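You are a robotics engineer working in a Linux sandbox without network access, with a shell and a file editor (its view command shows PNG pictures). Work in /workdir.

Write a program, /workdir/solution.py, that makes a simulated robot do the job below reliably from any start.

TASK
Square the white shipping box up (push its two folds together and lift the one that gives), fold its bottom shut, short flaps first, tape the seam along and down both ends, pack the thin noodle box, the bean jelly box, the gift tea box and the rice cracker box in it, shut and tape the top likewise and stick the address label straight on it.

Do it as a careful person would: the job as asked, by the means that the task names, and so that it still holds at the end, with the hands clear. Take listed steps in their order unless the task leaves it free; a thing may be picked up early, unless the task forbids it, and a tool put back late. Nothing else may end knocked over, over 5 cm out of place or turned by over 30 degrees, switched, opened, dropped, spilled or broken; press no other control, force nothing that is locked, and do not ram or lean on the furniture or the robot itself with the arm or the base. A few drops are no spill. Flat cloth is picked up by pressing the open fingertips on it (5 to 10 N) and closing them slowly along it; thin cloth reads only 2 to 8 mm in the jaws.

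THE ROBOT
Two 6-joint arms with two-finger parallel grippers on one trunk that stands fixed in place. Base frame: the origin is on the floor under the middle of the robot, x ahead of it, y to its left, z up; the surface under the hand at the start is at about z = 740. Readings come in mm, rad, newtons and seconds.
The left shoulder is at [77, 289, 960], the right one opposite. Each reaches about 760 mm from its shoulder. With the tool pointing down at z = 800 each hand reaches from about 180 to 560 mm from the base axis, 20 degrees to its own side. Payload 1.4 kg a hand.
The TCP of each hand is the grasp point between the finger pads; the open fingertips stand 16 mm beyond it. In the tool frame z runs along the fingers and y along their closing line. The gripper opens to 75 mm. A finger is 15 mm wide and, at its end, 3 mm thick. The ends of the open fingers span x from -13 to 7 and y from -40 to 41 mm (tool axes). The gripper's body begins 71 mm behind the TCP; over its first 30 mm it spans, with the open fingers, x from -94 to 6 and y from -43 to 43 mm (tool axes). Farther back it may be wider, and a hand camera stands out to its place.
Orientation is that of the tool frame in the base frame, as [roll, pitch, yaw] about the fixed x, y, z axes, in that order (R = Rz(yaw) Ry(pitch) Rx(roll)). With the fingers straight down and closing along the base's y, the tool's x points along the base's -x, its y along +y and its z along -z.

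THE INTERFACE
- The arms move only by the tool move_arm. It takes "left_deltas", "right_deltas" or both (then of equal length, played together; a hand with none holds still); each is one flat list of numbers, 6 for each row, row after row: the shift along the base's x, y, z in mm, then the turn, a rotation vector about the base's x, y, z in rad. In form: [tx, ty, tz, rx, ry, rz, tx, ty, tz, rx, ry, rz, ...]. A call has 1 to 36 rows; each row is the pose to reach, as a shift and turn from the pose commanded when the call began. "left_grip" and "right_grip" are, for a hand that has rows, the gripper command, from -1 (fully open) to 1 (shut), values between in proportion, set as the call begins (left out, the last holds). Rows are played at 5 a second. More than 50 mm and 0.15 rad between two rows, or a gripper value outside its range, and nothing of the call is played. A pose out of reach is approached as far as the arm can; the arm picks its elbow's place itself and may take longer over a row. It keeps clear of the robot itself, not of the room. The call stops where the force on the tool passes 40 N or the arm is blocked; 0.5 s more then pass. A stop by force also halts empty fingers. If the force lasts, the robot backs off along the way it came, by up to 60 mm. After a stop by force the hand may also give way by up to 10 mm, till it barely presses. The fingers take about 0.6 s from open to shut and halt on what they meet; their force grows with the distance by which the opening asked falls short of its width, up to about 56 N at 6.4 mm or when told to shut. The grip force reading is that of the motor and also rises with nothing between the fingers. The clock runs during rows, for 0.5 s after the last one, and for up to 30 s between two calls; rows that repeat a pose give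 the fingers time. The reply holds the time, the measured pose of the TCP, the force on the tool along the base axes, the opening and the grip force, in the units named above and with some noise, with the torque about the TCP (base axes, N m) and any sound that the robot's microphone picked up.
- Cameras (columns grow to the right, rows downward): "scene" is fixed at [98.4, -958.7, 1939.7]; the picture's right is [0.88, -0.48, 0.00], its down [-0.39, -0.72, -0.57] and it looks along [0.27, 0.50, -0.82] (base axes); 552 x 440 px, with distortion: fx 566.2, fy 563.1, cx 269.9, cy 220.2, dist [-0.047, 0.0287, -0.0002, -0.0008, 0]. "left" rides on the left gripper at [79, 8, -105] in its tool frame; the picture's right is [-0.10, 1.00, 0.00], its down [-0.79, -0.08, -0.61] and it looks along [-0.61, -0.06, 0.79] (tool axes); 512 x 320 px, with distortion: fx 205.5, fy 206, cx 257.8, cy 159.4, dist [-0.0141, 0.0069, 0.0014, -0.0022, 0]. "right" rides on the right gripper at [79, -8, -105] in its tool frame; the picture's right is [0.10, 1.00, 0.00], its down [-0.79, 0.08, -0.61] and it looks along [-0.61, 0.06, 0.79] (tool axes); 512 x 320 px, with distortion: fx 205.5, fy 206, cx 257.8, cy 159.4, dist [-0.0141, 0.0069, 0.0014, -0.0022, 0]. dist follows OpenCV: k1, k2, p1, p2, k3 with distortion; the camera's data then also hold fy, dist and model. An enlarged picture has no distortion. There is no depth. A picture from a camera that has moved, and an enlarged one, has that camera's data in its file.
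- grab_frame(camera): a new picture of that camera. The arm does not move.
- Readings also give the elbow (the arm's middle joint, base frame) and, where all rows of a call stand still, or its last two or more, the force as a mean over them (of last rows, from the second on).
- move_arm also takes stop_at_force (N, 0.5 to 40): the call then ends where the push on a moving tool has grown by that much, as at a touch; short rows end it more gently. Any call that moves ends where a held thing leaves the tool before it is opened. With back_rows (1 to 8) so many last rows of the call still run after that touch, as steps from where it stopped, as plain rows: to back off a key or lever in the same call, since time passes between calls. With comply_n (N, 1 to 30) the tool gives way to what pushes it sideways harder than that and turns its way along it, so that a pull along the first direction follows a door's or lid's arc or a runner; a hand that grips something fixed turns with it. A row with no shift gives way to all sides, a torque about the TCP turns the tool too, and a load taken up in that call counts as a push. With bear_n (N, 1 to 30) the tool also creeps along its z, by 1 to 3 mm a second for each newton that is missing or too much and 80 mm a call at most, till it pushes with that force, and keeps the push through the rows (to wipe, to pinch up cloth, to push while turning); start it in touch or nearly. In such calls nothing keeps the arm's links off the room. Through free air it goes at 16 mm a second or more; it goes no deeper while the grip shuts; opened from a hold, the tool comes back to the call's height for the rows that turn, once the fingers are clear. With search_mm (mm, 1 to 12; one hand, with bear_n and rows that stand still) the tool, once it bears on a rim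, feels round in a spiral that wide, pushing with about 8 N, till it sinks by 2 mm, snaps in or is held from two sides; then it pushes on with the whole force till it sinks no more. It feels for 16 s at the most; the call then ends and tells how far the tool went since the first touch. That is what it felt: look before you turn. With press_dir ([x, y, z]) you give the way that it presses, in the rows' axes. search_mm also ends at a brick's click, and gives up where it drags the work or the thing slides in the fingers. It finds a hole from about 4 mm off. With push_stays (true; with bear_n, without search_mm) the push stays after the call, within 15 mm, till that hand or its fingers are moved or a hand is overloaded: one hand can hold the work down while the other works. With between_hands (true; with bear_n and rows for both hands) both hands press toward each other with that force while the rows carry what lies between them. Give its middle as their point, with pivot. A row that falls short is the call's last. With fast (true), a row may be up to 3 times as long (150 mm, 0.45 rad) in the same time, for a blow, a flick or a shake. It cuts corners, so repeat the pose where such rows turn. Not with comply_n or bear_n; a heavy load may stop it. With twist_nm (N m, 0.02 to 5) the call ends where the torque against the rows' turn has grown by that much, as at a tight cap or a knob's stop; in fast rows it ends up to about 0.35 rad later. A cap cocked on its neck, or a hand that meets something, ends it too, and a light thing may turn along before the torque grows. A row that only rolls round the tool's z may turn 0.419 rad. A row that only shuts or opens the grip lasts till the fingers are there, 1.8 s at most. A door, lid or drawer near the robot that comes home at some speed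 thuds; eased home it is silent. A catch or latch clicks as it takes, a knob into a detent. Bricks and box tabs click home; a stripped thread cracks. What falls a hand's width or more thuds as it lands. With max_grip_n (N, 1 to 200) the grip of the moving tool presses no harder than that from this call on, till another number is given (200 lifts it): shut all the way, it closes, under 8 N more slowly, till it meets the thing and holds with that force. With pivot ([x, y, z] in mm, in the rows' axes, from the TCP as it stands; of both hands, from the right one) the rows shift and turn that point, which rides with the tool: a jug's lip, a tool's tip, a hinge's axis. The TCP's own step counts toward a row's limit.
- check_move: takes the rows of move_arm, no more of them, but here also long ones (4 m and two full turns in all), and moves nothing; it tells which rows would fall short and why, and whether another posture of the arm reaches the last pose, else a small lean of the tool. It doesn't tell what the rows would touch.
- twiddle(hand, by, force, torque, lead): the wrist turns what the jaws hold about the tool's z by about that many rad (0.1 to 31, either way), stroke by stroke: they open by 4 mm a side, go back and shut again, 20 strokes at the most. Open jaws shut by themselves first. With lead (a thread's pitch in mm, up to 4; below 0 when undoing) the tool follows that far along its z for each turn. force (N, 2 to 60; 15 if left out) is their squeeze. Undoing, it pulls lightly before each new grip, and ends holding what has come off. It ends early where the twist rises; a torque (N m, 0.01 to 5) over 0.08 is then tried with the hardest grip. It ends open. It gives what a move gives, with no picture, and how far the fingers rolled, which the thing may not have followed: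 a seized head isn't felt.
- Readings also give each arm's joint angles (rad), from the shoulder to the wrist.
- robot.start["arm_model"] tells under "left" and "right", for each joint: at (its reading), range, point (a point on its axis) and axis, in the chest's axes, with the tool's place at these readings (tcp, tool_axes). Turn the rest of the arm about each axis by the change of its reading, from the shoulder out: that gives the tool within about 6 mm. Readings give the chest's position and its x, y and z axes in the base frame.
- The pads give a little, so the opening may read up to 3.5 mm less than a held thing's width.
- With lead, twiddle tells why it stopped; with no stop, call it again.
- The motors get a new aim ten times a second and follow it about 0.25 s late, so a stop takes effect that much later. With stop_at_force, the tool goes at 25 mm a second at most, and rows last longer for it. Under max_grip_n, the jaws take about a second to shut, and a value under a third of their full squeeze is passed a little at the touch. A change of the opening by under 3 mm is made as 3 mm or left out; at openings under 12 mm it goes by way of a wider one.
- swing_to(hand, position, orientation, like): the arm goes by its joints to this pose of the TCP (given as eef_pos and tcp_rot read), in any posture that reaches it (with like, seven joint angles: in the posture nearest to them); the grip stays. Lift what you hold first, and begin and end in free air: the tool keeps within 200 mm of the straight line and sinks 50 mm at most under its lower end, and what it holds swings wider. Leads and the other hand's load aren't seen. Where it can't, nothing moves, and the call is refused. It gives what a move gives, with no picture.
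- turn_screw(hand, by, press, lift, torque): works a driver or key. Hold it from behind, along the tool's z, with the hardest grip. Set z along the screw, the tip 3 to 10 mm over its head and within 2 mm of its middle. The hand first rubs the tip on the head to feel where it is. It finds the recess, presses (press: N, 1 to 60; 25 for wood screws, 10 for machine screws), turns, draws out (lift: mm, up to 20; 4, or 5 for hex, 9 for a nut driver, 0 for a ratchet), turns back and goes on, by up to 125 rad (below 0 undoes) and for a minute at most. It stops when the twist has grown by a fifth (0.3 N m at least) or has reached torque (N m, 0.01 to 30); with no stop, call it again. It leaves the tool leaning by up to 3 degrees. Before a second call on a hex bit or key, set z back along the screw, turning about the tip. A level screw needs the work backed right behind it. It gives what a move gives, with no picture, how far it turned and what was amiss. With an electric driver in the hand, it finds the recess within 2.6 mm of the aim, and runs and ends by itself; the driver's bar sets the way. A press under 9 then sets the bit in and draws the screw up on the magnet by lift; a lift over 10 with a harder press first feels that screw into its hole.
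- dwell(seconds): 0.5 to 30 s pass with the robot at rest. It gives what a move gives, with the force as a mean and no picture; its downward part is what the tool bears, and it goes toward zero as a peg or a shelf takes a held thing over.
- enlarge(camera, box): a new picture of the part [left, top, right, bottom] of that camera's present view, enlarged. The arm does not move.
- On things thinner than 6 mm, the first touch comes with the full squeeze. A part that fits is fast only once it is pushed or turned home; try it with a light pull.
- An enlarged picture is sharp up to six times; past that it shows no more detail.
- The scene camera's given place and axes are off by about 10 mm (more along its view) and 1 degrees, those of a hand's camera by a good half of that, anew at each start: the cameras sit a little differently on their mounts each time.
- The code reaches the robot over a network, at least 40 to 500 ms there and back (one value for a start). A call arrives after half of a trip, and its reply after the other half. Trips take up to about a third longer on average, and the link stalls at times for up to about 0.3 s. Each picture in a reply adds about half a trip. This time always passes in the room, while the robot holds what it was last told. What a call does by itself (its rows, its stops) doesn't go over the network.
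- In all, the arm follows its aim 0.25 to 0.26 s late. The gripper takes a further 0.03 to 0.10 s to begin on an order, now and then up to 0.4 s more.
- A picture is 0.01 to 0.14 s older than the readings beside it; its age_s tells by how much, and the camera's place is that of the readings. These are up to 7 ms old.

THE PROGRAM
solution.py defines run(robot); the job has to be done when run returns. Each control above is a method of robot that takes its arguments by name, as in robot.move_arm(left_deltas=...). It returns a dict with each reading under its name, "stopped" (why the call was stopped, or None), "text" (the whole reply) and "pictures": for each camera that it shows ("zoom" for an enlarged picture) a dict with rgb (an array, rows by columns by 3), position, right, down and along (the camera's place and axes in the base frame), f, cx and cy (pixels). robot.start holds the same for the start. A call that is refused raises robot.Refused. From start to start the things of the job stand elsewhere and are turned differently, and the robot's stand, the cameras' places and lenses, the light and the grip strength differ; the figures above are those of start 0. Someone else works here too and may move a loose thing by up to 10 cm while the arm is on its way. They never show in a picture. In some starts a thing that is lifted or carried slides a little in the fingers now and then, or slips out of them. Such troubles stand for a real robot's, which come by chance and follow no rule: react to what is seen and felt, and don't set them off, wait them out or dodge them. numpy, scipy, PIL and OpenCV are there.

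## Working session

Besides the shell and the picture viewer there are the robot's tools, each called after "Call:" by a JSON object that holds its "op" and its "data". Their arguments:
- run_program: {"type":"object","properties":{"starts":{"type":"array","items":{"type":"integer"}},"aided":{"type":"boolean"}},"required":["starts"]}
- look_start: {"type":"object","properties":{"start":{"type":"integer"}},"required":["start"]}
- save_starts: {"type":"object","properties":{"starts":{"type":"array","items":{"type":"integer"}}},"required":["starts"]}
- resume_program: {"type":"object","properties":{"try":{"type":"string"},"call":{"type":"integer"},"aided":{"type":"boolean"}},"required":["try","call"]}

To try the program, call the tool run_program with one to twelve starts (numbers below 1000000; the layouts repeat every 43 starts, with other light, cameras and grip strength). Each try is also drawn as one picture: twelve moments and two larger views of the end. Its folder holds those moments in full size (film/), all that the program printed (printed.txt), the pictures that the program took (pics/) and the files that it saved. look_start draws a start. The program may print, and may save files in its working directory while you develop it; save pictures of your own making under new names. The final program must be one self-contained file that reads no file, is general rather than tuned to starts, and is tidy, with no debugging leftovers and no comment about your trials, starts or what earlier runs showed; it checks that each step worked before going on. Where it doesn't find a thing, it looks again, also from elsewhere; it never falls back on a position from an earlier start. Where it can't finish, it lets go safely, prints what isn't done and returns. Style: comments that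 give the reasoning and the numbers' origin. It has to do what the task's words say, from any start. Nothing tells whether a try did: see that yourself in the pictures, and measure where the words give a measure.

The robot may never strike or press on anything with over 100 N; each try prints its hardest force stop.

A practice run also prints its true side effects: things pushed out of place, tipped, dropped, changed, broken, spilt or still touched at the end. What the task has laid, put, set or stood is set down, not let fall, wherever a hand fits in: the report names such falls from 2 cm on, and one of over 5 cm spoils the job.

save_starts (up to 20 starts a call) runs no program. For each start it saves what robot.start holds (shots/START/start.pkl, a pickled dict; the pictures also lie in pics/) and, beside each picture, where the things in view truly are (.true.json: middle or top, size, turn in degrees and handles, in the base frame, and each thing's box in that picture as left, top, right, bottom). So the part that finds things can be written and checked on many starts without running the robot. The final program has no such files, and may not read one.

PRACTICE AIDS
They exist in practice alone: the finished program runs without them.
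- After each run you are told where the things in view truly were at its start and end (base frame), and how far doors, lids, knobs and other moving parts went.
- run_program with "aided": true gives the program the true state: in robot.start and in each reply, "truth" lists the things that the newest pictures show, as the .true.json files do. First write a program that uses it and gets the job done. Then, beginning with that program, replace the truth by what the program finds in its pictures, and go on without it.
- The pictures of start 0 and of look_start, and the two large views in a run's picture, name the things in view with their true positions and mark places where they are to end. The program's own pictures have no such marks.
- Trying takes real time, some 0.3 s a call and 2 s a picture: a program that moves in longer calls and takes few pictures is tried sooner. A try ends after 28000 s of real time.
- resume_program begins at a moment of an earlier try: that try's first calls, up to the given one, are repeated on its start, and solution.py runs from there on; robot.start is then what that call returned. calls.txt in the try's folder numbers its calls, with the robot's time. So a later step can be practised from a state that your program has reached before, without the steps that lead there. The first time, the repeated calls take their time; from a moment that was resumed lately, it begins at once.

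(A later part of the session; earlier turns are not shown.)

```bash
cd /workdir && cat dv.py job.py gun.py job2.py
```

```text
"""development wrapper: logging, shots, checkpoints, truth"""
from core import *
import pickle, os, glob
np.set_printoptions(precision=1,suppress=True,linewidth=220)
_log=[None]
def log(*a):
    if _log[0] is None: _log[0]=open('log.txt','a')
    print(*a,file=_log[0],flush=True)
class Dev(Robot):
    def __init__(s,robot,state=None):
        s.shots=0
        if state is None:
            s.calls=0; s.truth={}; Robot.__init__(s,robot); s.see(robot.start); s.scene=robot.start['pictures']['scene']
        else:
            s.__dict__.update(pickle.load(open(state,'rb'))); s.robot=robot; s.shots=0
            s.__dict__.setdefault('push',{h:np.zeros(3) for h in HANDS})
            for a in s.arm.values(): a.__dict__.setdefault('load',(0.,np.zeros(3))); a.__dict__.setdefault('works_at',TIP*Z)
    def see(s,r):
        for t in r.get('truth') or []: s.truth[t['name'].replace('white shipping ','')]=t
    def call(s,name,**a):
        r=Robot.call(s,name,**a); s.calls+=1; s.see(r); [log('   ~',l,'call',s.calls) for l in r['text'].split('\n') if l.startswith('heard')]; return r
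    def save(s,name):
        pickle.dump({k:v for k,v in s.__dict__.items() if k!='robot'},open(name+'.ck','wb')); log('## checkpoint',name,'call',s.calls)
    def play(s,tracks,grip=None,**o):
        why=Robot.play(s,tracks,grip,**o)
        if why: log('   !',why[:170])
        if why and not o: raise Trouble(why)
        return why
    def rep(s,tag='',hs=HANDS):
        for h in ([hs] if isinstance(hs,str) else hs):
            p,R=s.pose(h); g,G=s.goal(h)
            log(f"{tag} t={s.now['clock']} {h[0]} tip={s.tip(h)} e={p-g} er={np.degrees(logm(R@G.T))} F={s.force(h)} g={s.gap(h)}")
    def shot(s,cam='scene',box=None,tag=''):
        r=s.call('enlarge',camera=cam,box=[int(x) for x in box]) if box is not None else s.call('grab_frame',camera=cam)
        pic=dict(r['pictures']['zoom' if box is not None else cam]); pic['cam']=cam; pic['tag']=tag
        pic['state']={k:v for k,v in s.now.items() if k!='pictures'}; pic['truth']=dict(s.truth)
        pickle.dump(pic,open(f'shot{s.shots:03d}.pkl','wb')); s.shots+=1
        return pic
    def look(s,p,size=300,tag=''):
        c=s.scene; d=np.array(p)-c['position']; z=d@c['along']; u=c['cx']+c['f']*(d@c['right'])/z; v=c['cy']+c['f']*(d@c['down'])/z; k=size/2*c['f']/z
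        return s.shot('scene',[max(0,u-k*1.25),max(0,v-k),min(552,u+k*1.25),min(440,v+k)],tag)
    def angles(s,tag=''):
        fresh={t['name'].replace('white shipping ','') for t in s.now.get('truth') or []}
        log('   ang',tag,' '.join(f"{k.replace('box ','').replace(' flap','').replace(' bottom','B').replace(' top','T').replace(' wall','W')}={t['now']:.0f}" for k,t in sorted(s.truth.items()) if 'now' in t and k in fresh),
            *[(k,t.get('centre',t.get('top')),t['yaw'],t.get('tilt')) for k,t in s.truth.items() if k in fresh and k=='box'])
    def load_cal(s,n):
        for h,e in pickle.load(open(f'/workdir/cal{n}.pkl','rb')).items(): s.arm[h].error=e
from dv import *
LONG, WIDE, HIGH, FLAP, CARD = 240.0, 170.0, 101.0, 86.0, 3.5

def leaning(u, along, out):
    """Fingers down, their flat faces square to u, leaning toward u by `along` and away from the robot by `out` degrees."""
    v = cross(Z, u)
    return turn(v, -along) @ turn(u, out) @ tool(-Z, -v)

def poking(toward, lean, swing):
    """Fingers leaning `lean` degrees, their tips' edge level, pointing `toward` but turned `swing` degrees away from the robot."""
    away = cross(Z, toward) * np.sign(cross(Z, toward)[0])
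    ahead = cosd(swing) * toward + sind(swing) * away
    return tool(sind(lean) * ahead - cosd(lean) * Z, sind(swing) * toward - cosd(swing) * away)

class Job(Dev):
    def flat(self):
        T={t['name'].replace('white shipping ',''):t for t in self.now['truth']}; P=[]
        for k,at in (('box',0),('box left wall',-35),('box back wall',170),('box right wall',205)):
            if k in T: P.append((at,vec(*T[k]['centre'][:2],TABLE)))
        if 'box inside' in T: u=turn(Z,T['box inside']['yaw'])[:,0]
        elif 'box' in T: u=turn(Z,T['box']['yaw'])[:,0]
        else: u=cross(Z,unit(vec(*[T[k] for k in T if 'wall' in k][0]['axis'])*[1,1,0]))
        return np.mean([p-at*u for at,p in P],0),u
    def shear(self):
        T={t['name'].replace('white shipping ',''):t for t in self.now['truth']}
        for k in ('box left wall','box right wall'):
            if k in T: return T[k]['now']
        return round(180-T['box back wall']['now'],1) if 'box back wall' in T else -1
    def walls(self):
        """centre, u, shear from the truth"""
        self.shot(); T=self.truth; fresh={t['name'].replace('white shipping ','') for t in self.now['truth']}
        if not {'box left wall','box right wall'}<=fresh: log('   stale walls',fresh)
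        a,c=vec(*T['box left wall']['centre']),vec(*T['box right wall']['centre']); self.angles()
        log('   walls',(a+c)/2,round(heading(c-a),1),T['box left wall']['now'],T['box left wall']['axis'])
        return (a+c)/2, unit((c-a)*[1,1,0]), T['box left wall']['now']

    def slide(self, to, yaw):
        for _ in range(3):
            O, u = self.flat()
            if np.linalg.norm(O - to) < 8 and abs(heading(u) - yaw) < 3:
                break
            at = lambda O, u, up, push: (*by_tip(O + 85 * u + (13 + up) * Z, leaning(u, 0, 0) @ turn(Z, 90)), push)
            u2 = turn(Z, yaw)[:, 0]
            drag = 2.5 * unit(to - O)
            self.swing(right=at(O, u, 70, 0)[:2], grip={'right': -1})
            self.move(right=[at(O, u, 10, 0 * Z), at(O, u, -2, -4 * Z)], speed=60); self.rep('pressed','right')
            self.move(right=[at(O, u, -2, drag - 4 * Z), at(to, u2, -2, drag - 4 * Z)], speed=60); self.rep('dragged','right'); self.shot(); log('slid', self.flat()[0] - O, to - O, heading(self.flat()[1]) - yaw)
            self.move(right=[at(to, u2, 0, 0 * Z), at(to, u2, 60, 0 * Z)], speed=60)
            self.shot(); log('slid', self.flat()[0] - to, heading(self.flat()[1]) - yaw)

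    def square(self):
        O, u = self.flat()
        v = cross(Z, u)

        def stop(lean, swing, shift=0.0, up=0.0, push=0.0):
            R = poking(u, lean, swing)
            return (*by_tip(O + (shift - LONG / 2 - 3) * u + up * Z, R), push * u - ((2 + push / 5) * Z if up <= 0 else 0))

        def fold(angle, lean, swing, shift=0.0, off=0.0, push=0.0, up=0.0):
            steep = np.interp(angle, [2, 70, 90, 110], [1, 35, 60, 75])
            out = cosd(steep) * u + sind(steep) * Z
            corner = O + (shift + LONG / 2 + WIDE * cosd(angle) + 3) * u + (2.5 + WIDE * sind(angle) + up) * Z
            return (*by_tip(corner + off * out, poking(-u, lean, swing)), -push * out)

        first = self.choose('left', lambda a, o: [stop(a, o, -10, 60), stop(a, o, 15)], [(30, 0), (32, 25), (32, 45), (38, 25), (38, 45)])
        shift, last = 0, 0
        lean = self.choose('right', lambda a, o: [fold(2, a, o, 0, 12), fold(50, a, o, shift / 3), fold(90, a, o, shift), fold(140, a, o, shift)],
                           [(20, 0), (24, 30), (28, 50), (34, 60), (40, 65)])
        log('first',first,'shift',shift,last,'lean',lean)
        self.swing(left=stop(*first, -10, 90), right=fold(2, *lean, off=9, up=90), grip={'left': 1, 'right': 1})
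        span = lambda: np.linalg.norm(self.tip('right') - self.tip('left'))
        for higher in (8.6, 7.8, 9.2, 8.4):
            self.move(left=stop(*first, -10, 20), right=fold(2, *lean, off=9, up=12))
            self.move(left=stop(*first, -10, -1), right=fold(2, *lean, off=9, up=-13), speed=40); self.rep('down')
            hinge = self.tip('right')[2] + higher
            up = hinge - TABLE - 8.4
            for _ in range(8):
                self.move(right=fold(2, *lean, off=6, up=up), speed=40)
                miss = hinge - self.tip('right')[2]
                if abs(miss) < 0.5:
                    break
                up += 0.8 * miss
            log('hinge',hinge,_,miss,up)
            self.move(left=stop(*first, 14, -1), speed=20); self.rep('touch')
            O = O + 5 * u
            self.move(left=stop(*first, 0, -1, 5), right=fold(2, *lean, push=5, up=up))
            self.move(left=stop(*first, 0, -1, 11), right=fold(5, *lean, push=11), hold=1)
            flat = span(); gave = 0
            if flat > 390:
                self.move(left=[stop(*first, 0, -1, p) for p in (22, 22, 22, 11, 11)],
                          right=[fold(a, *lean, push=p) for a, p in ((7, 22), (17, 22), (17, 22), (20, 11), (36, 11))], speed=50, hold=1)
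                gave = flat - span()
            self.shot(); log('push',self.shear(),flat,gave); self.rep('')
            if 10 < gave < 35:
                break
            self.move(left=stop(*first, 0, -2, 3), right=fold(20, *lean, push=3), speed=60)
            self.move(left=stop(*first, -8, 30), right=fold(15, *lean, off=30), speed=40)
            self.shot(); O, u = self.flat()
        else:
            raise Trouble('the carton does not open')
        self.move(left=stop(*first, 0, -2, 5), right=[fold(a, *lean, push=6) for a in (45, 58, 70, 82)], speed=70)
        shift = 0
        self.move(left=stop(*first, 0, -1, 1), right=fold(93, *lean, push=9)); self.rep('90')
        self.move(left=[stop(*first, -12, 15), stop(*first, -45, 90), stop(*first, -160, 170)]); self.walls(); self.save('sq90')
        top = 144
        self.move(right=[fold(a, *lean, shift, push=np.interp(a, [100, 125], [8, 5])) for a in np.linspace(100, top, 5)], speed=60, hold=2); self.rep('top','right'); self.walls()
        self.move(right=[fold(a, *lean, shift, off=(top - a) / 3.5, push=max(0, (a - 100) / 10)) for a in np.linspace(top - 10, 82, 6)], speed=80)
        self.move(right=fold(82, *lean, shift, off=35))
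        return self.walls()

    def tumble(self, c, u, pinch, high, low, to):
        """pinch: (v, z) on the end walls; high/low: heights of the pinch; to: where the pinch ends."""
        v = cross(Z, u)
        mid = c * [1, 1, 0] + pinch[0] * v + (TABLE + pinch[1]) * Z
        end = to * [1, 1, 0] + (TABLE + low) * Z
        side = {'left': -1, 'right': 1}

        def at(h, p, along, out, off=0.0, push=0.0):
            return (*by_tip(p + side[h] * (LONG / 2 + 2 + off) * u, leaning(u, -side[h] * along, out)), -side[h] * push * u)

        lean = {h: self.choose(h, lambda a, o: [at(h, mid + 100 * Z, a, o, 25), at(h, mid, a, o), at(h, end + 15 * Z, a, o, 25)],
                               [(a, o) for o in (0, 15, 30) for a in (38, 48)]) for h in HANDS}
        log('lean',lean)
        both = lambda *args, **kw: {h: [at(h, p, *lean[h], **kw) for p in args] for h in HANDS}
        self.swing(**{h: w[0] for h, w in both(mid + 170 * Z, off=35).items()})
        self.move(**both(mid, off=15))
        self.move(**both(mid, off=-6), speed=30); self.rep('touch')
        self.move(**both(mid, push=7)); self.rep('pinch')
        top = end + (high - low) * Z
        self.move(**both(mid + (top - mid) * 0.5, push=7), speed=70); self.walls()
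        self.move(**both(top, push=7), speed=60, hold=3); self.rep('top'); self.walls()
        self.move(**both(end, push=7), speed=30); self.walls()
        self.move(**both(end, off=0)); self.move(**both(end, off=30), speed=60); self.walls()
from job import *
A=18; GX=-53
GT=np.c_[vec(cosd(A),0,sind(A)),vec(0,-1,0),vec(sind(A),0,-cosd(A))]   # gun axes in tool axes
ROLLER=GT@vec(141.5-GX,-32.5,0)
def gunpose(c,s,lean,F=np.zeros(3)):
    gx=-cosd(lean)*Z-sind(lean)*s; gz=cross(-Z,s); gy=cross(gz,gx)
    R=np.c_[gx,gy,gz]@GT.T
    return c-R@ROLLER,R,F
def fetch(b,at=(460,-657,769),yaw=2):
    G=turn(Z,yaw); c=vec(*at); p=c+G@vec(-58,-18,0)
    R=turn(Z,6)@tool(sind(A)*G[:,0]-cosd(A)*Z,x=G[:,0])
    b.swing(right=(p+130*Z,R),grip={'right':-0.7})
    b.move(right=(p+40*Z,R)); b.settle(right=(p+40*Z,R)); b.move(right=(p+2*Z,R),speed=50)
    b.grip('right',1,6); a=b.arm['right']; a.load=(4.7,GT@vec(80,15,0)); a.works_at=ROLLER
    b.move(right=(p+170*Z,R),speed=80); b.rep('lifted','right')
from gun import *

class Box:
    """Where the squared carton stands: the middle of its footprint, its long axis (to the right) and the height of its shut flaps."""
    def __init__(self, c, u, top):
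        self.c, self.top = vec(c[0], c[1], TABLE), top
        self.u = unit(vec(u[0], u[1], 0)) * (1 if u[1] < 0 else -1)
        self.v = cross(Z, self.u)
    def at(self, along, across=0.0, up=0.0):
        return self.c + along * self.u + across * self.v + (self.top + up) * Z

# The outline of the shut fingers: points on their four edges, from the tip up (tool axes).
FINGERS = np.array([(x, s * (3 + 0.33 * d), TIP - d) for d in range(0, 50, 2) for s in (-1, 1)
                    for x in (6, -np.interp(d, [0, 24, 38, 52], [7, 22, 33, 50]))])

def against(p, n, R, edge):
    """The pose in which the fingers, their tip beside p, touch a wall that faces n and ends at the height `edge`."""
    points = (FINGERS - TIP * Z) @ R.T
    return by_tip(p - (points[points[:, 2] <= edge - p[2]] @ n).min() * n, R)

class Job2(Job):
    def outward(self, h, p, lean, swing=0.0, x=None):
        """Fingers leaning away from the arm's foot, which lengthens its reach."""
        ahead = turn(Z, swing) @ unit((p - self.arm[h].base) * [1, 1, 0])
        return tool(sind(lean) * ahead - cosd(lean) * Z, -ahead - Z if x is None else x)

    def find_box(self, top):
        self.shot(); T = {t['name'].replace('white shipping ', ''): t for t in self.now['truth']}; self.angles()
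        P = lambda k: vec(*T[k]['centre'])
        if 'box left wall' in T and 'box right wall' in T: c, u = (P('box left wall') + P('box right wall')) / 2, P('box right wall') - P('box left wall')
        elif 'box' in T and 'box back wall' in T: c, u = (P('box') + P('box back wall')) / 2, turn(Z, T['box']['yaw'])[:, 0]
        elif 'box' in T:
            u = turn(Z, T['box']['yaw'])[:, 0]; c = min((P('box') + k * 87 * cross(Z, u) for k in (1, -1)), key=lambda c: np.hypot(c[0] - 400, c[1] + 250))
        else: c, u = vec(*T['box inside']['top']), turn(Z, T['box inside']['yaw'])[:, 0]
        log('   box', c, round(heading(u), 1))
        return Box(c, u, top)

    def rest(self, left=False, right=False):
        self.swing(left=(vec(330, 250, 1000), tool(-Z + 0.4 * X, -X)) if left else None,
                   right=(vec(150, -640, 1000), tool(-Z + 0.4 * unit(0.26 * X - Y), Y - 0.26 * X)) if right else None)

    def spin(self, box, to, yaw):
        """Turns the shut box clockwise by about a quarter: the hands push opposite walls, each near the corner that leads."""
        n = max((box.u, box.v, -box.u, -box.v), key=lambda d: d @ turn(Z, 170)[:, 0])
        half, lever = (LONG / 2 + 2, 55) if abs(n @ box.u) > 0.9 else (WIDE / 2 + 4, 85)
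        by = -((heading(n) - yaw) % 180)
        log('spin by', by)
        def at(h, lean, s, off=0.0, up=0.0):
            out = turn(Z, s * by) @ n * (1 if h == 'left' else -1)
            p = box.at(0, 0, -22) + s * (to - box.c) + half * out + lever * cross(out, Z)
            R = self.outward(h, p, lean, x=None if h == 'left' else -out)
            p, R = against(p, out, R, TABLE + box.top)
            return p + off * out + up * Z, R
        steps = np.linspace(0, 1, 7)
        way = lambda h, lean: [at(h, lean, 0, 18, 50), at(h, lean, 0, 18)] + [at(h, lean, s) for s in steps] + [at(h, lean, 1, 18), at(h, lean, 1, 18, 50)]
        ways = {h: way(h, *self.choose(h, lambda a: way(h, a), [(a,) for a in leans])) for h, leans in (('left', (40, 50, 60, 70)), ('right', (0, 10, 20, 30, 40)))}
        self.swing(**{h: w[0] for h, w in ways.items()}, grip={'left': 1, 'right': 1})
        self.move(**{h: w[1:] for h, w in ways.items()}, speed=70)

    def press(self, box, push, up=0.0, across=0.0, along=-55.0):
        R = tool(sind(55) * box.u - cosd(55) * Z, -Z)
        return (*by_tip(box.at(along, across, 4.5 + up), R), -push * Z)

    def stroke(self, box, end):
        u = box.u
        gun = lambda along, up, lean, push=0 * Z: gunpose(box.at(along, 0, up), u, lean, push)
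        self.swing(right=gun(190, -30, 25)[:2]); self.move(right=gun(150, -52, 25), speed=60); self.settle(right=gun(150, -52, 25)[:2])
        self.move(right=gun(134, -52, 25), speed=30)
        self.move(right=[gun(134, -52, 25, -6.5 * u), gun(134, -5, 25, -6.5 * u), gun(134, 8, 25, -4 * u), gun(132, 22, 25, -1 * u)], speed=25)
        self.move(right=[gun(118, 22, 15), gun(108, 17, 10), gun(105, 14, 5, -5 * Z), gun(20, 12, 0, -7 * Z)], speed=35)
        self.move(left=[self.press(box, 0), self.press(box, 0, 50), self.press(box, 0, 60, along=-220)]); self.rest(left=True)
        self.move(right=gun(end, 12, 0, -7 * Z), speed=40)
        for lean in (15, 25, 32, 38):
            self.move(right=gun(end, 12, lean, -6 * Z)); log('lean', lean)
        self.move(right=[gun(end, 12, 35), gun(end, 60, 20), gun(220, 60, 15)], speed=120)

    def lay_gun(self, at=(460, -657, 769), yaw=8):
        G = turn(Z, yaw); p = vec(*at) + G @ vec(-58, -18, 0)
        R = tool(sind(A) * G[:, 0] - cosd(A) * Z, x=G[:, 0])
        self.swing(right=(p + 150 * Z, R)); self.move(right=(p + 25 * Z, R)); self.move(right=(p + 3 * Z, R), speed=40)
        a = self.arm['right']; a.load = (0.0, 0 * Z); a.works_at = TIP * Z
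        self.move(right=(p + 2 * Z, R)); self.grip('right', -0.7); self.move(right=(p + 130 * Z, R))
        self.truth['blue tape gun'] = {'centre': at, 'yaw': yaw}
    def fetch_gun(self):
        self.shot(); t = self.truth['blue tape gun']; log('gun', t['centre'], t['yaw'])
        G = turn(Z, t['yaw']); p = vec(*t['centre'][:2], 769) + G @ vec(-58, -18, 0)
        R = tool(sind(A) * G[:, 0] - cosd(A) * Z, x=G[:, 0])
        self.swing(right=(p + 130 * Z, R), grip={'right': -0.7})
        self.move(right=(p + 40 * Z, R)); self.settle(right=(p + 40 * Z, R)); self.move(right=(p + 2 * Z, R), speed=50)
        self.grip('right', 1, 6); a = self.arm['right']; a.load = (4.7, GT @ vec(80, 15, 0)); a.works_at = ROLLER
        self.move(right=(p + 150 * Z, R), speed=80)

    def tumble(self, pinch, u, high, low, ahead):
        """Tips the carton a quarter turn away from the robot. pinch: the point midway between the fingertips."""
        v = cross(Z, u)
        def at(h, lean, swing, p, off=0.0, push=0.0):
            inward = u if h == 'left' else -u
            return (*by_tip(p - (LONG / 2 + 4 + off) * inward, poking(inward, lean, swing)), push * inward)
        top = pinch * [1, 1, 0] + ahead * v + (TABLE + high) * Z
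        end = top + (low - high) * Z
        above = lambda p: p * [1, 1, 0] + (TABLE + 200) * Z
        how = {h: self.choose(h, lambda a, s: [at(h, a, s, above(pinch), 50), at(h, a, s, pinch), at(h, a, s, top), at(h, a, s, above(end), 50)],
                              [(a, s) for s in (0, 20, 35) for a in (38, 46, 54)]) for h in HANDS}
        log('tumble', how)
        both = lambda *a, **k: {h: at(h, *how[h], *a, **k) for h in HANDS}
        poses = lambda *a, **k: {h: w[:2] for h, w in both(*a, **k).items()}
        self.swing(**poses(above(pinch), 50), grip={'left': 1, 'right': 1})
        self.move(**both(pinch, 10)); self.settle(**poses(pinch, 10))
        self.move(**both(pinch, -6), speed=30); self.move(**both(pinch, push=8)); self.rep('pinch')
        self.move(**both(top, push=8), speed=60, hold=4); self.rep('top'); self.shot(); self.angles()
        self.move(**both(end, push=8), speed=30)
        self.move(**{h: [both(end)[h], both(end, 30)[h]] for h in HANDS}, speed=60); self.shot(); self.angles()
        self.move(**both(above(end), 50))
```

```bash
cd /workdir && cat pack.py shut.py label_try.py runs/062_start0/solution.py runs/035_start0/solution.py
```

```text
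from job2 import *
GOODS = {'thin noodle box': (140, 48, 28), 'bean jelly box': (130, 40, 30), 'gift tea box': (100, 52, 40), 'rice cracker box': (90, 54, 40)}

def beads(a, b, radius, step=12):
    n = max(1, int(np.linalg.norm(np.subtract(b, a)) / step))
    return [(*p, radius) for p in np.linspace(a, b, n + 1)]

# The hand as balls (x, y, z, radius; tool axes): one finger with its pad at y = 0, and the rest up to the wrist.
FINGER = np.array([b for z, back, thick in ((14, -5, 3), (5, -13, 6), (-8, -22, 11), (-22, -33, 15), (-36, -50, 20), (-50, -93, 25), (-62, -93, 25))
                   for y in {1.5, thick - 1.5} for b in beads((back, y, z), (4, y, z), 1.5)])
PALM = np.array([b for y in (-33, -11, 11, 33) for b in beads((-88, y, -76), (-2, y, -76), 9)]
                + beads((-44, 0, -105), (-44, 0, -172), 29) + beads((-10, 0, -120), (75, 0, -120), 5) + [(84, 0, -120, 17)])

def hand_balls(pose, gap):
    finger = FINGER + [0, gap / 2, 0, 0]
    balls = np.vstack([finger, finger * [1, -1, 1, 1], PALM])
    return pose[0] + balls[:, :3] @ pose[1].T, balls[:, 3]

class Block:
    """Something box-shaped that stands on the table: the middle of its footprint, its long axis and its size."""
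    def __init__(self, c, u, size):
        self.c, self.u, self.size = vec(c[0], c[1], TABLE), unit(vec(u[0], u[1], 0)), vec(*size)
        self.v = cross(Z, self.u)
    def distance(self, points):
        d = np.abs((points - self.c) @ np.c_[self.u, self.v, Z]) - self.size * [0.5, 0.5, 1]
        return np.linalg.norm(np.maximum(d, 0), axis=-1) + np.minimum(d.max(-1), 0)
    def outline(self):
        s = np.linspace(-0.5, 0.5, 9)
        rim = np.array([(a, b) for a in s for b in s if max(abs(a), abs(b)) == 0.5]) * self.size[:2]
        return self.c + rim @ np.array([self.u, self.v])

def clearance(pose, gap, blocks):
    points, radii = hand_balls(pose, gap)
    return min([(b.distance(points) - radii).min() for b in blocks] + [99.0])

def holding(c, ahead, hold, up=0.0, tilt=0.0):
    """The pose of a hand that holds an item whose underside's middle is at c. hold: lean, height and offset of the tips."""
    lean, height, offset = hold
    roll = turn(ahead, tilt)
    return by_tip(c + up * Z + roll @ (height * Z) + offset * ahead, roll @ tool(sind(lean) * ahead - cosd(lean) * Z, -ahead))

class Job3(Job2):
    def arm_balls(self, h, pose, gap):
        """The hand, wrist and forearm at this pose as balls, and the room that the joints have there."""
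        arm = self.arm[h]
        q, room = arm.posture(pose)
        p, R, points, axes = arm.chain(q + arm.error[:6] + arm.sag(q))
        wrist = p + R @ vec(-44, 0, -166)
        out = axes[4] * np.sign(axes[4] @ (points[4] - wrist))
        links = np.array(beads(wrist + 25 * out, wrist + 52 * out, 32) + beads(wrist + 45 * out, points[3], 35) + beads(points[3], points[2], 38, 25))
        t, F = arm.foot(arm.error)
        centres, radii = hand_balls(pose, gap)
        return np.vstack([centres, links[:, :3] @ F.T + t]), np.r_[radii, links[:, 3]], room

    def spare(self, h, pose, gap, blocks):
        centres, radii, room = self.arm_balls(h, pose, gap)
        return min([(b.distance(centres) - radii).min() for b in blocks] + [(centres[:, 2] - radii - TABLE).min()]), room

    def find_goods(self):
        self.shot()
        return {k: Block(self.truth[k]['centre'], turn(Z, self.truth[k]['yaw'])[:, 0], s) for k, s in GOODS.items()}

    def grasp_for(self, h, item, others, leans):
        """The plainest way (ahead, hold, tilt) in which this hand can take the item, or None."""
        out = unit((item.c - self.arm[h].base) * [1, 1, 0])
        width, height = item.size[1:]
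        options = []
        for ahead in (item.u, -item.u):
            for lean in leans:
                for tilt in (0, 7, 14):
                    for offset in (0, -12):
                        away, side = np.sign(ahead @ out), np.sign(cross(ahead, -Z) @ out)
                        hold = (lean * away, max(height - 20, 9 + width / 2 * sind(tilt)), offset * away)
                        options.append((lean + 2.5 * tilt - 2 * offset - 10 * (ahead @ out), ahead, hold, tilt * side))
        for _, ahead, hold, tilt in sorted(options, key=lambda o: o[0]):
            pose = holding(item.c, ahead, hold, 0, tilt)
            wrist = pose[0] + pose[1] @ vec(-44, 0, -166) - self.arm[h].base
            if np.hypot(*wrist[:2]) < 540 and clearance(pose, width + 16, others) > 4:
                if self.room(h, [pose, holding(item.c, ahead, hold, 55, tilt)]) > 0.06:
                    return ahead, hold, tilt
        return None

    def relay_for(self, item, hold, others):
        """A free place where the left hand can set the item down and the right hand can take it."""
        spots = [(x, y, yaw) for x in range(260, 480, 20) for y in range(-100, 200, 20) for yaw in range(-100, 50, 15)]
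        for x, y, yaw in sorted(spots, key=lambda s: np.hypot(s[0] - 380, s[1]) + abs(s[2])):
            spot = Block((x, y), turn(Z, yaw)[:, 0], item.size)
            rim = spot.outline()
            if rim[:, 0].min() < self.edge + 10 or min(b.distance(rim).min() for b in others) < 22:
                continue
            for ahead in (spot.u, -spot.u):
                poses = [holding(spot.c, ahead, hold, up) for up in (0, 55)]
                if clearance(poses[0], item.size[1] + 16, others) > 6 and self.room('left', poses) > 0.06 and self.grasp_for('right', spot, others, (0,)):
                    return spot, ahead
        return None

    def take(self, h, item, ahead, hold, tilt):
        at = lambda up: holding(item.c, ahead, hold, up, tilt)
        width = item.size[1]
        self.swing(**{h: self.above(h, at(55))}, grip={h: 1 - (width + 18) / 37.5})
        self.move(**{h: at(55)}); self.settle(**{h: at(55)})
        self.move(**{h: at(0)}, speed=60); self.settle(**{h: at(0)}, within=2, tries=1)
        self.grip(h, 1, 8, max_grip_n=14); self.rep('gripped', h)
        self.move(**{h: at(55)}, speed=70); self.rep('lifted', h)

    def above(self, h, pose, height=985):
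        """A pose at carrying height over this one, drawn in toward the arm's foot as far as its reach demands."""
        inward = unit((self.arm[h].base - pose[0]) * [1, 1, 0])
        for back in range(0, 200, 15):
            high = (pose[0] * [1, 1, 0] + height * Z + back * inward, pose[1])
            if self.room(h, [high]) > 0.1:
                break
        return high

    def put(self, h, c, ahead, hold, width, tilt=0.0):
        at = lambda up: holding(c, ahead, hold, up + width / 2 * abs(sind(tilt)), tilt)
        self.move(**{h: at(25)}, speed=100); self.settle(**{h: at(25)})
        self.move(**{h: at(1)}, speed=40); self.rep('down', h)
        self.grip(h, 1 - (width + 9) / 37.5, 4)
        self.move(**{h: at(45)}, speed=70)

    def pack(self, box):
        goods = self.find_goods(); t = self.truth['label feeder']
        fixed = [Block(box.c, box.u, (247, 177, 190)), Block(t['centre'], turn(Z, t['yaw'])[:, 0], (120, 118, 75))]
        stacks = {1: 7.0, -1: 7.0}
        while goods:
            others = lambda name: fixed + [b for k, b in goods.items() if k != name]
            order = sorted(goods, key=lambda k: np.linalg.norm(goods[k].c[:2] - self.arm['right'].base[:2]))
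            name, grasp = next(((k, g) for k in order for g in [self.grasp_for('right', goods[k], others(k), (0,))] if g), (None, None))
            if name is None:
                for name in order:
                    grasp = self.grasp_for('left', goods[name], others(name), (0, 12, 24, 36))
                    relay = grasp and self.relay_for(goods[name], grasp[1], others(name))
                    if relay:
                        break
                else:
                    raise Trouble('no way to reach ' + ', '.join(goods))
                log('relay', name, grasp, relay[0].c, heading(relay[1]))
                self.take('left', goods[name], *grasp)
                self.move(left=self.above('left', self.goal('left'), TABLE + 130))
                self.swing(left=self.above('left', holding(relay[0].c, relay[1], grasp[1]), TABLE + 130))
                self.put('left', relay[0].c, relay[1], grasp[1], goods[name].size[1])
                self.move(left=self.above('left', self.goal('left'))); self.rest(left=True)
                goods[name] = relay[0]; self.shot(); log('   lies', self.truth[name]['centre'], self.truth[name]['yaw'])
                continue
            item = goods.pop(name); hold = grasp[1]; log('pack', name, grasp)
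            self.take('right', item, *grasp)
            side = 1 if len(goods) % 2 else -1
            c = box.c + side * 35 * box.v + stacks[side] * Z; stacks[side] += item.size[2]
            ahead = max((box.u, -box.u), key=lambda a: a @ grasp[0])
            tilt = 10 * side * np.sign(cross(ahead, -Z) @ box.v)
            over = holding(box.c + 205 * Z, ahead, hold)
            self.move(right=self.above('right', self.goal('right'), over[0][2])); self.swing(right=over); self.settle(right=over)
            self.move(right=holding(box.c + side * 20 * box.v + 120 * Z, ahead, hold, 0, tilt / 2), speed=100)
            self.put('right', c, ahead, hold, item.size[1], tilt)
            self.move(right=[holding(box.c + side * 20 * box.v + 120 * Z, ahead, hold, 0, tilt / 2), over], speed=120)
            self.rest(right=True); self.look(box.at(0), 450); self.angles(); log('   lies', [(k, self.truth[k]['centre'], self.truth[k]['yaw']) for k in GOODS])
from pack import *
class Job4(Job3):
    def shut(self, box):
        u, v = box.u, box.v
        def flap(out, R, angle, push, off, beside, radius, thick):
            along, normal = cosd(angle) * Z - sind(angle) * out, cosd(angle) * out + sind(angle) * Z
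            return (*by_tip(box.at(0, 0, -5.5) + LONG / 2 * out + beside + radius * along + (off + thick) * normal, R), -push * normal)
        RL = tool(-Z + np.tan(np.radians(57)) * u + np.tan(np.radians(8)) * v, -Z)
        RB = lambda lean, out: turn(u, out) @ tool(-sind(lean) * u - cosd(lean) * Z, Z)
        left = lambda a, push=0, off=0: flap(-u, RL, a, push, off, -20 * v, np.interp(a, [45, 90], [72, 46]), np.interp(a, [0, 70, 90], [12, 8, 5]))
        right = lambda a, push=0, off=0, r=None: flap(u, leaning(u, 0, np.interp(a, [0, 90], [20, 10])), a, push, off, -37.5 * u - 10 * v,
                                                      r or np.interp(a, [0, 45, 90], [70, 68, 55]), 2)
        bridge = lambda up, push: (*by_tip(box.at(0, -10, up - 3.5), leaning(u, 0, 10 + max(0, up) / 8)), -push * Z)
        stop_left = lambda off, up=0: by_tip(box.at(-125 - off, 0, up - 30), RL)
        stop_right = lambda off, up=0: by_tip(box.at(126 + off, -20, up - 21), RB(36, 22))
        def held(side, angle, back=0, down=0):
            T = turn(side * u, angle); R = T @ tool(sind(82) * u - cosd(82) * Z, -Z)
            return box.at(0, side * 87, -2) + T @ (66 * Z - 103 * u) - back * R[:, 2], R, -down * Z
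        near = lambda up, push, across: (*by_tip(box.at(50, across, 2.5 + up), RB(25, 25)), -push * Z)
        def rep(tag): self.shot(); self.angles(tag)
        fold = [(15, 0), (27, 2), (45, 3), (65, 3.5), (80, 3.5), (96, 3.5)]
        self.swing(left=left(0, 0, 70)[:2], right=stop_right(70, 110), grip={'left': 1, 'right': 1})
        self.move(left=left(0, 0, 30), right=stop_right(40)); self.move(right=stop_right(-1), speed=50)
        self.move(left=[left(*w) for w in fold], speed=50); self.move(left=[left(70, 0), left(45, 0, 10), left(10, 0, 35)], speed=80)
        self.move(left=stop_left(35), right=[stop_right(35), stop_right(80, 40)]); self.move(left=stop_left(-1), speed=50)
        self.swing(right=right(0, 0, 110, 105)[:2], grip={'right': -1}); self.move(right=[right(0, 0, 30, 105), right(5, 0, 25)])
        self.move(right=[right(*w) for w in fold], speed=50); rep('right')
        self.move(left=[stop_left(30), left(10, 0, 35), left(45, 0, 8)]); self.move(left=[left(*w) for w in ((65, 3.5), (80, 4), (100, 4))], speed=50)
        self.move(right=[bridge(3, 2), bridge(-12, 5)], speed=40)
        self.move(left=[left(70, 0, 5), left(40, 0, 60)], speed=80); rep('bridge')
        for side in (-1, 1):
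            self.move(left=held(side, 0, 70), grip={'left': -0.2}); self.move(left=held(side, 0), speed=60); self.grip('left', 1, max_grip_n=200); self.rep('held', 'left')
            self.move(left=[held(side, a, 0, 3) for a in (10, 25, 40)], spin=0.4)
            if side < 0:
                self.move(right=[bridge(0, 0), bridge(120, 0)], speed=100); self.rest(right=True)
            self.move(left=[held(side, a, 0, 3) for a in (55, 66, 75)], spin=0.4); rep('75')
            self.move(left=[held(side, a, 0, 1) for a in (60, 42)]); self.grip('left', 0); self.move(left=held(side, 42, 70))
        rep('tent')
        self.move(left=self.press(box, 0, 110, 15, -70), grip={'left': -1})
        self.swing(right=near(100, 0, -70)[:2], grip={'right': 1})
        self.move(right=[near(75, 0, -62), near(55, 2, -52), near(25, 5, -42), near(0, 11, -38)], speed=50)
        self.move(left=[self.press(box, push, up, across, -70) for up, push, across in ((70, 0, 18), (50, 3, 15), (25, 6, 6), (0, 10, 0))], speed=50)
        self.move(left=self.press(box, 18, along=-70), right=near(0, 0, -38)); self.move(right=near(90, 0, -60))
        self.move(left=self.press(box, 10, along=-70), grip={'left': 0.0}); self.move(left=self.press(box, 20, along=-65)); self.rest(right=True); rep('shut')
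    def fetch_gun(self):
        self.grip('right', -0.7, 1, max_grip_n=200); Job3.fetch_gun(self)
import sys; sys.path.insert(0,'/workdir')
from shut import *
def pinch(tip,a,slant,pitch):
    d=turn(Z,slant)@a
    return by_tip(tip,turn(cross(Z,a),pitch)@tool(d,cross(Z,d)))
def run(robot):
    b=Job4(robot,'/workdir/runs/062_start0/over.ck'); a=turn(Z,-2)[:,0]; w=cross(Z,a); mid=vec(399,-250,740+104.5)+42*w
    def rep(tag):
        b.look(mid,260,tag); b.rep(tag); log('   ',[(t['centre'],t['yaw'],t.get('tilt'),t.get('foot_top_z')) for t in b.now['truth'] if 'address' in t['name']])
    at=lambda along,up,pitch=25: pinch(mid+along*a+up*Z,a,-30,pitch)
    R=tool(-Z+0.2*a,-a)
    dab=lambda along,up,push=0,across=0: (*by_tip(mid+along*a+up*Z+across*w,R),-push*Z)
    b.move(left=at(-22,72)); b.settle(left=at(-22,72))
    b.move(left=[at(-22,58),at(-32,40)],speed=30); rep('touch')
    b.move(left=[at(-38,25),at(-41,12)],speed=30); rep('laid'); b.shot('left')
    b.swing(right=dab(45,70)[:2],grip={'right':-0.3})
    for along in (45,15): b.move(right=[dab(along,12),dab(along,0,6),dab(along,0,6),dab(along,12)],speed=60)
    b.move(right=[dab(5,12),dab(5,0,6)],speed=60); rep('pressed'); b.save('pressed')
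    b.grip('left',0.75); rep('open'); b.shot('left')
    d=b.goal('left')[1][:,2]; p,RR=b.goal('left')
    b.move(left=(p-45*d+5*Z,RR),speed=25); rep('out'); b.shot('left')
    b.move(left=(p-80*d+60*Z,RR)); b.rest(left=True)
    b.move(right=[dab(5,12),dab(-20,12),dab(-20,0,6),dab(-20,12),dab(-47,14),dab(-47,0,6),dab(-47,0,6),dab(-47,60)],speed=60); b.rest(right=True); rep('done'); b.find_box(104.5); b.save('label')
def DRY():
    Job2.look=lambda s,*a:s.now.update(truth=[]); Job2.find_box=lambda s,t:Box((400,-250),X,t)
import sys; sys.path.insert(0,'/workdir')
from shut import *
def pinch(tip,a,slant,pitch):
    d=turn(Z,slant)@a
    return by_tip(tip,turn(cross(Z,a),pitch)@tool(d,cross(Z,d)))
def run(robot):
    b=Job4(robot,'/workdir/runs/057_start0/taped.ck'); box=Box((387.5,-250),turn(Z,-84.1)[:,0],104.5)
    b.spin(box,vec(400,-250,740),84); b.rest(True,True); box=b.find_box(104.5); b.save('along')
    L=vec(597,-10,815); a=turn(Z,23)[:,0]
    def rep(tag,p):
        b.look(p,260,tag); b.rep(tag,'left'); log('   ',[(t['centre'],t['yaw'],t.get('tilt'),t.get('foot_top_z')) for t in b.now['truth'] if 'label' in t['name']])
    at=lambda d,up=0: pinch(L-d*a+(up+(d-42)*0.2)*Z,a,-30,15)
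    b.swing(left=at(95,60),grip={'left':0.2}); b.move(left=at(75)); b.settle(left=at(75)); b.move(left=at(42),speed=40); b.settle(left=at(42)); rep('open',L); b.shot('left')
    b.grip('left',1,8,max_grip_n=20); rep('shut',L); b.save('grip')
    b.move(left=at(52,12),speed=20); rep('peel',L)
    b.move(left=at(100,60),speed=30); rep('off',L-60*a+50*Z); b.shot('left')
    a=box.u*np.sign(box.u[0]); tip=box.at(0,0,70)-42*a+42*cross(Z,a)
    b.swing(left=pinch(tip,a,-30,25)); rep('over',tip+40*a); b.shot('left'); b.save('over')
def DRY():
    Job2.look=lambda s,*a:s.now.update(truth=[]); Job2.find_box=lambda s,t:Box((400,-250),X,t)
import sys; sys.path.insert(0,'/workdir')
from job import *
def run(robot):
    b=Job(robot,'/workdir/runs/033_start0/sq90.ck')
    u=turn(Z,-95.4)[:,0]; v=cross(Z,u); O=vec(375,-251,740)
    def fold(angle, off=0.0, push=0.0):
        steep = np.interp(angle, [2, 70, 90, 110], [1, 35, 60, 75]); out = cosd(steep) * u + sind(steep) * Z
        corner = O + (LONG / 2 + WIDE * cosd(angle) + 3) * u + (2.5 + WIDE * sind(angle)) * Z
        return (*by_tip(corner + off * out, poking(-u, 20, 0)), -push * out)
    b.move(right=[fold(a,push=7) for a in (105,120,134)],speed=60)
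    b.call('dwell',seconds=14)
    b.move(right=[fold(a,push=p) for a,p in ((120,4),(105,2),(92,0))]+[fold(85,off=25)],speed=60)
    c,u,a=b.walls(); v=cross(Z,u); O=vec(*b.truth['box']['centre'][:2],740); b.save('squared')
    side={'left':-1,'right':1}
    def at(h,z,off=0,push=0,up=0,th=90):
        R=poking(-side[h]*u,38,0 if h=='left' else 20)
        return (*by_tip(O-33*v+(z+up)*Z+(side[h]*(LONG/2+4+off)+z*cosd(th))*u,R),-side[h]*push*u)
    both=lambda **k: dict(left=at('left',35,**k),right=at('right',35,**k))
    b.swing(**{h:p[:2] for h,p in both(off=50,up=150,th=a).items()})
    b.move(**both(off=10,th=a)); b.settle(**{h:p[:2] for h,p in both(off=10,th=a).items()}); b.move(**both(off=-6,th=a),speed=30); b.move(**both(push=8))
    def rep(tag):
        b.shot(); t=b.truth['box']; log(tag,b.now['clock'],b.shear(),t['centre'],t['tilt'],b.tip('left'),b.tip('right'))
    rep('pinch')
    for up in (40,75,110,148):
        b.move(**both(push=8,up=up),speed=60); rep(up)
    b.call('dwell',seconds=2); rep('hang')
    b.move(**both(push=8,up=133),speed=30); rep('down')
    b.move(**both(up=133)); b.move(**both(up=133,off=30),speed=60); rep('free'); b.walls(); b.save('up')
```

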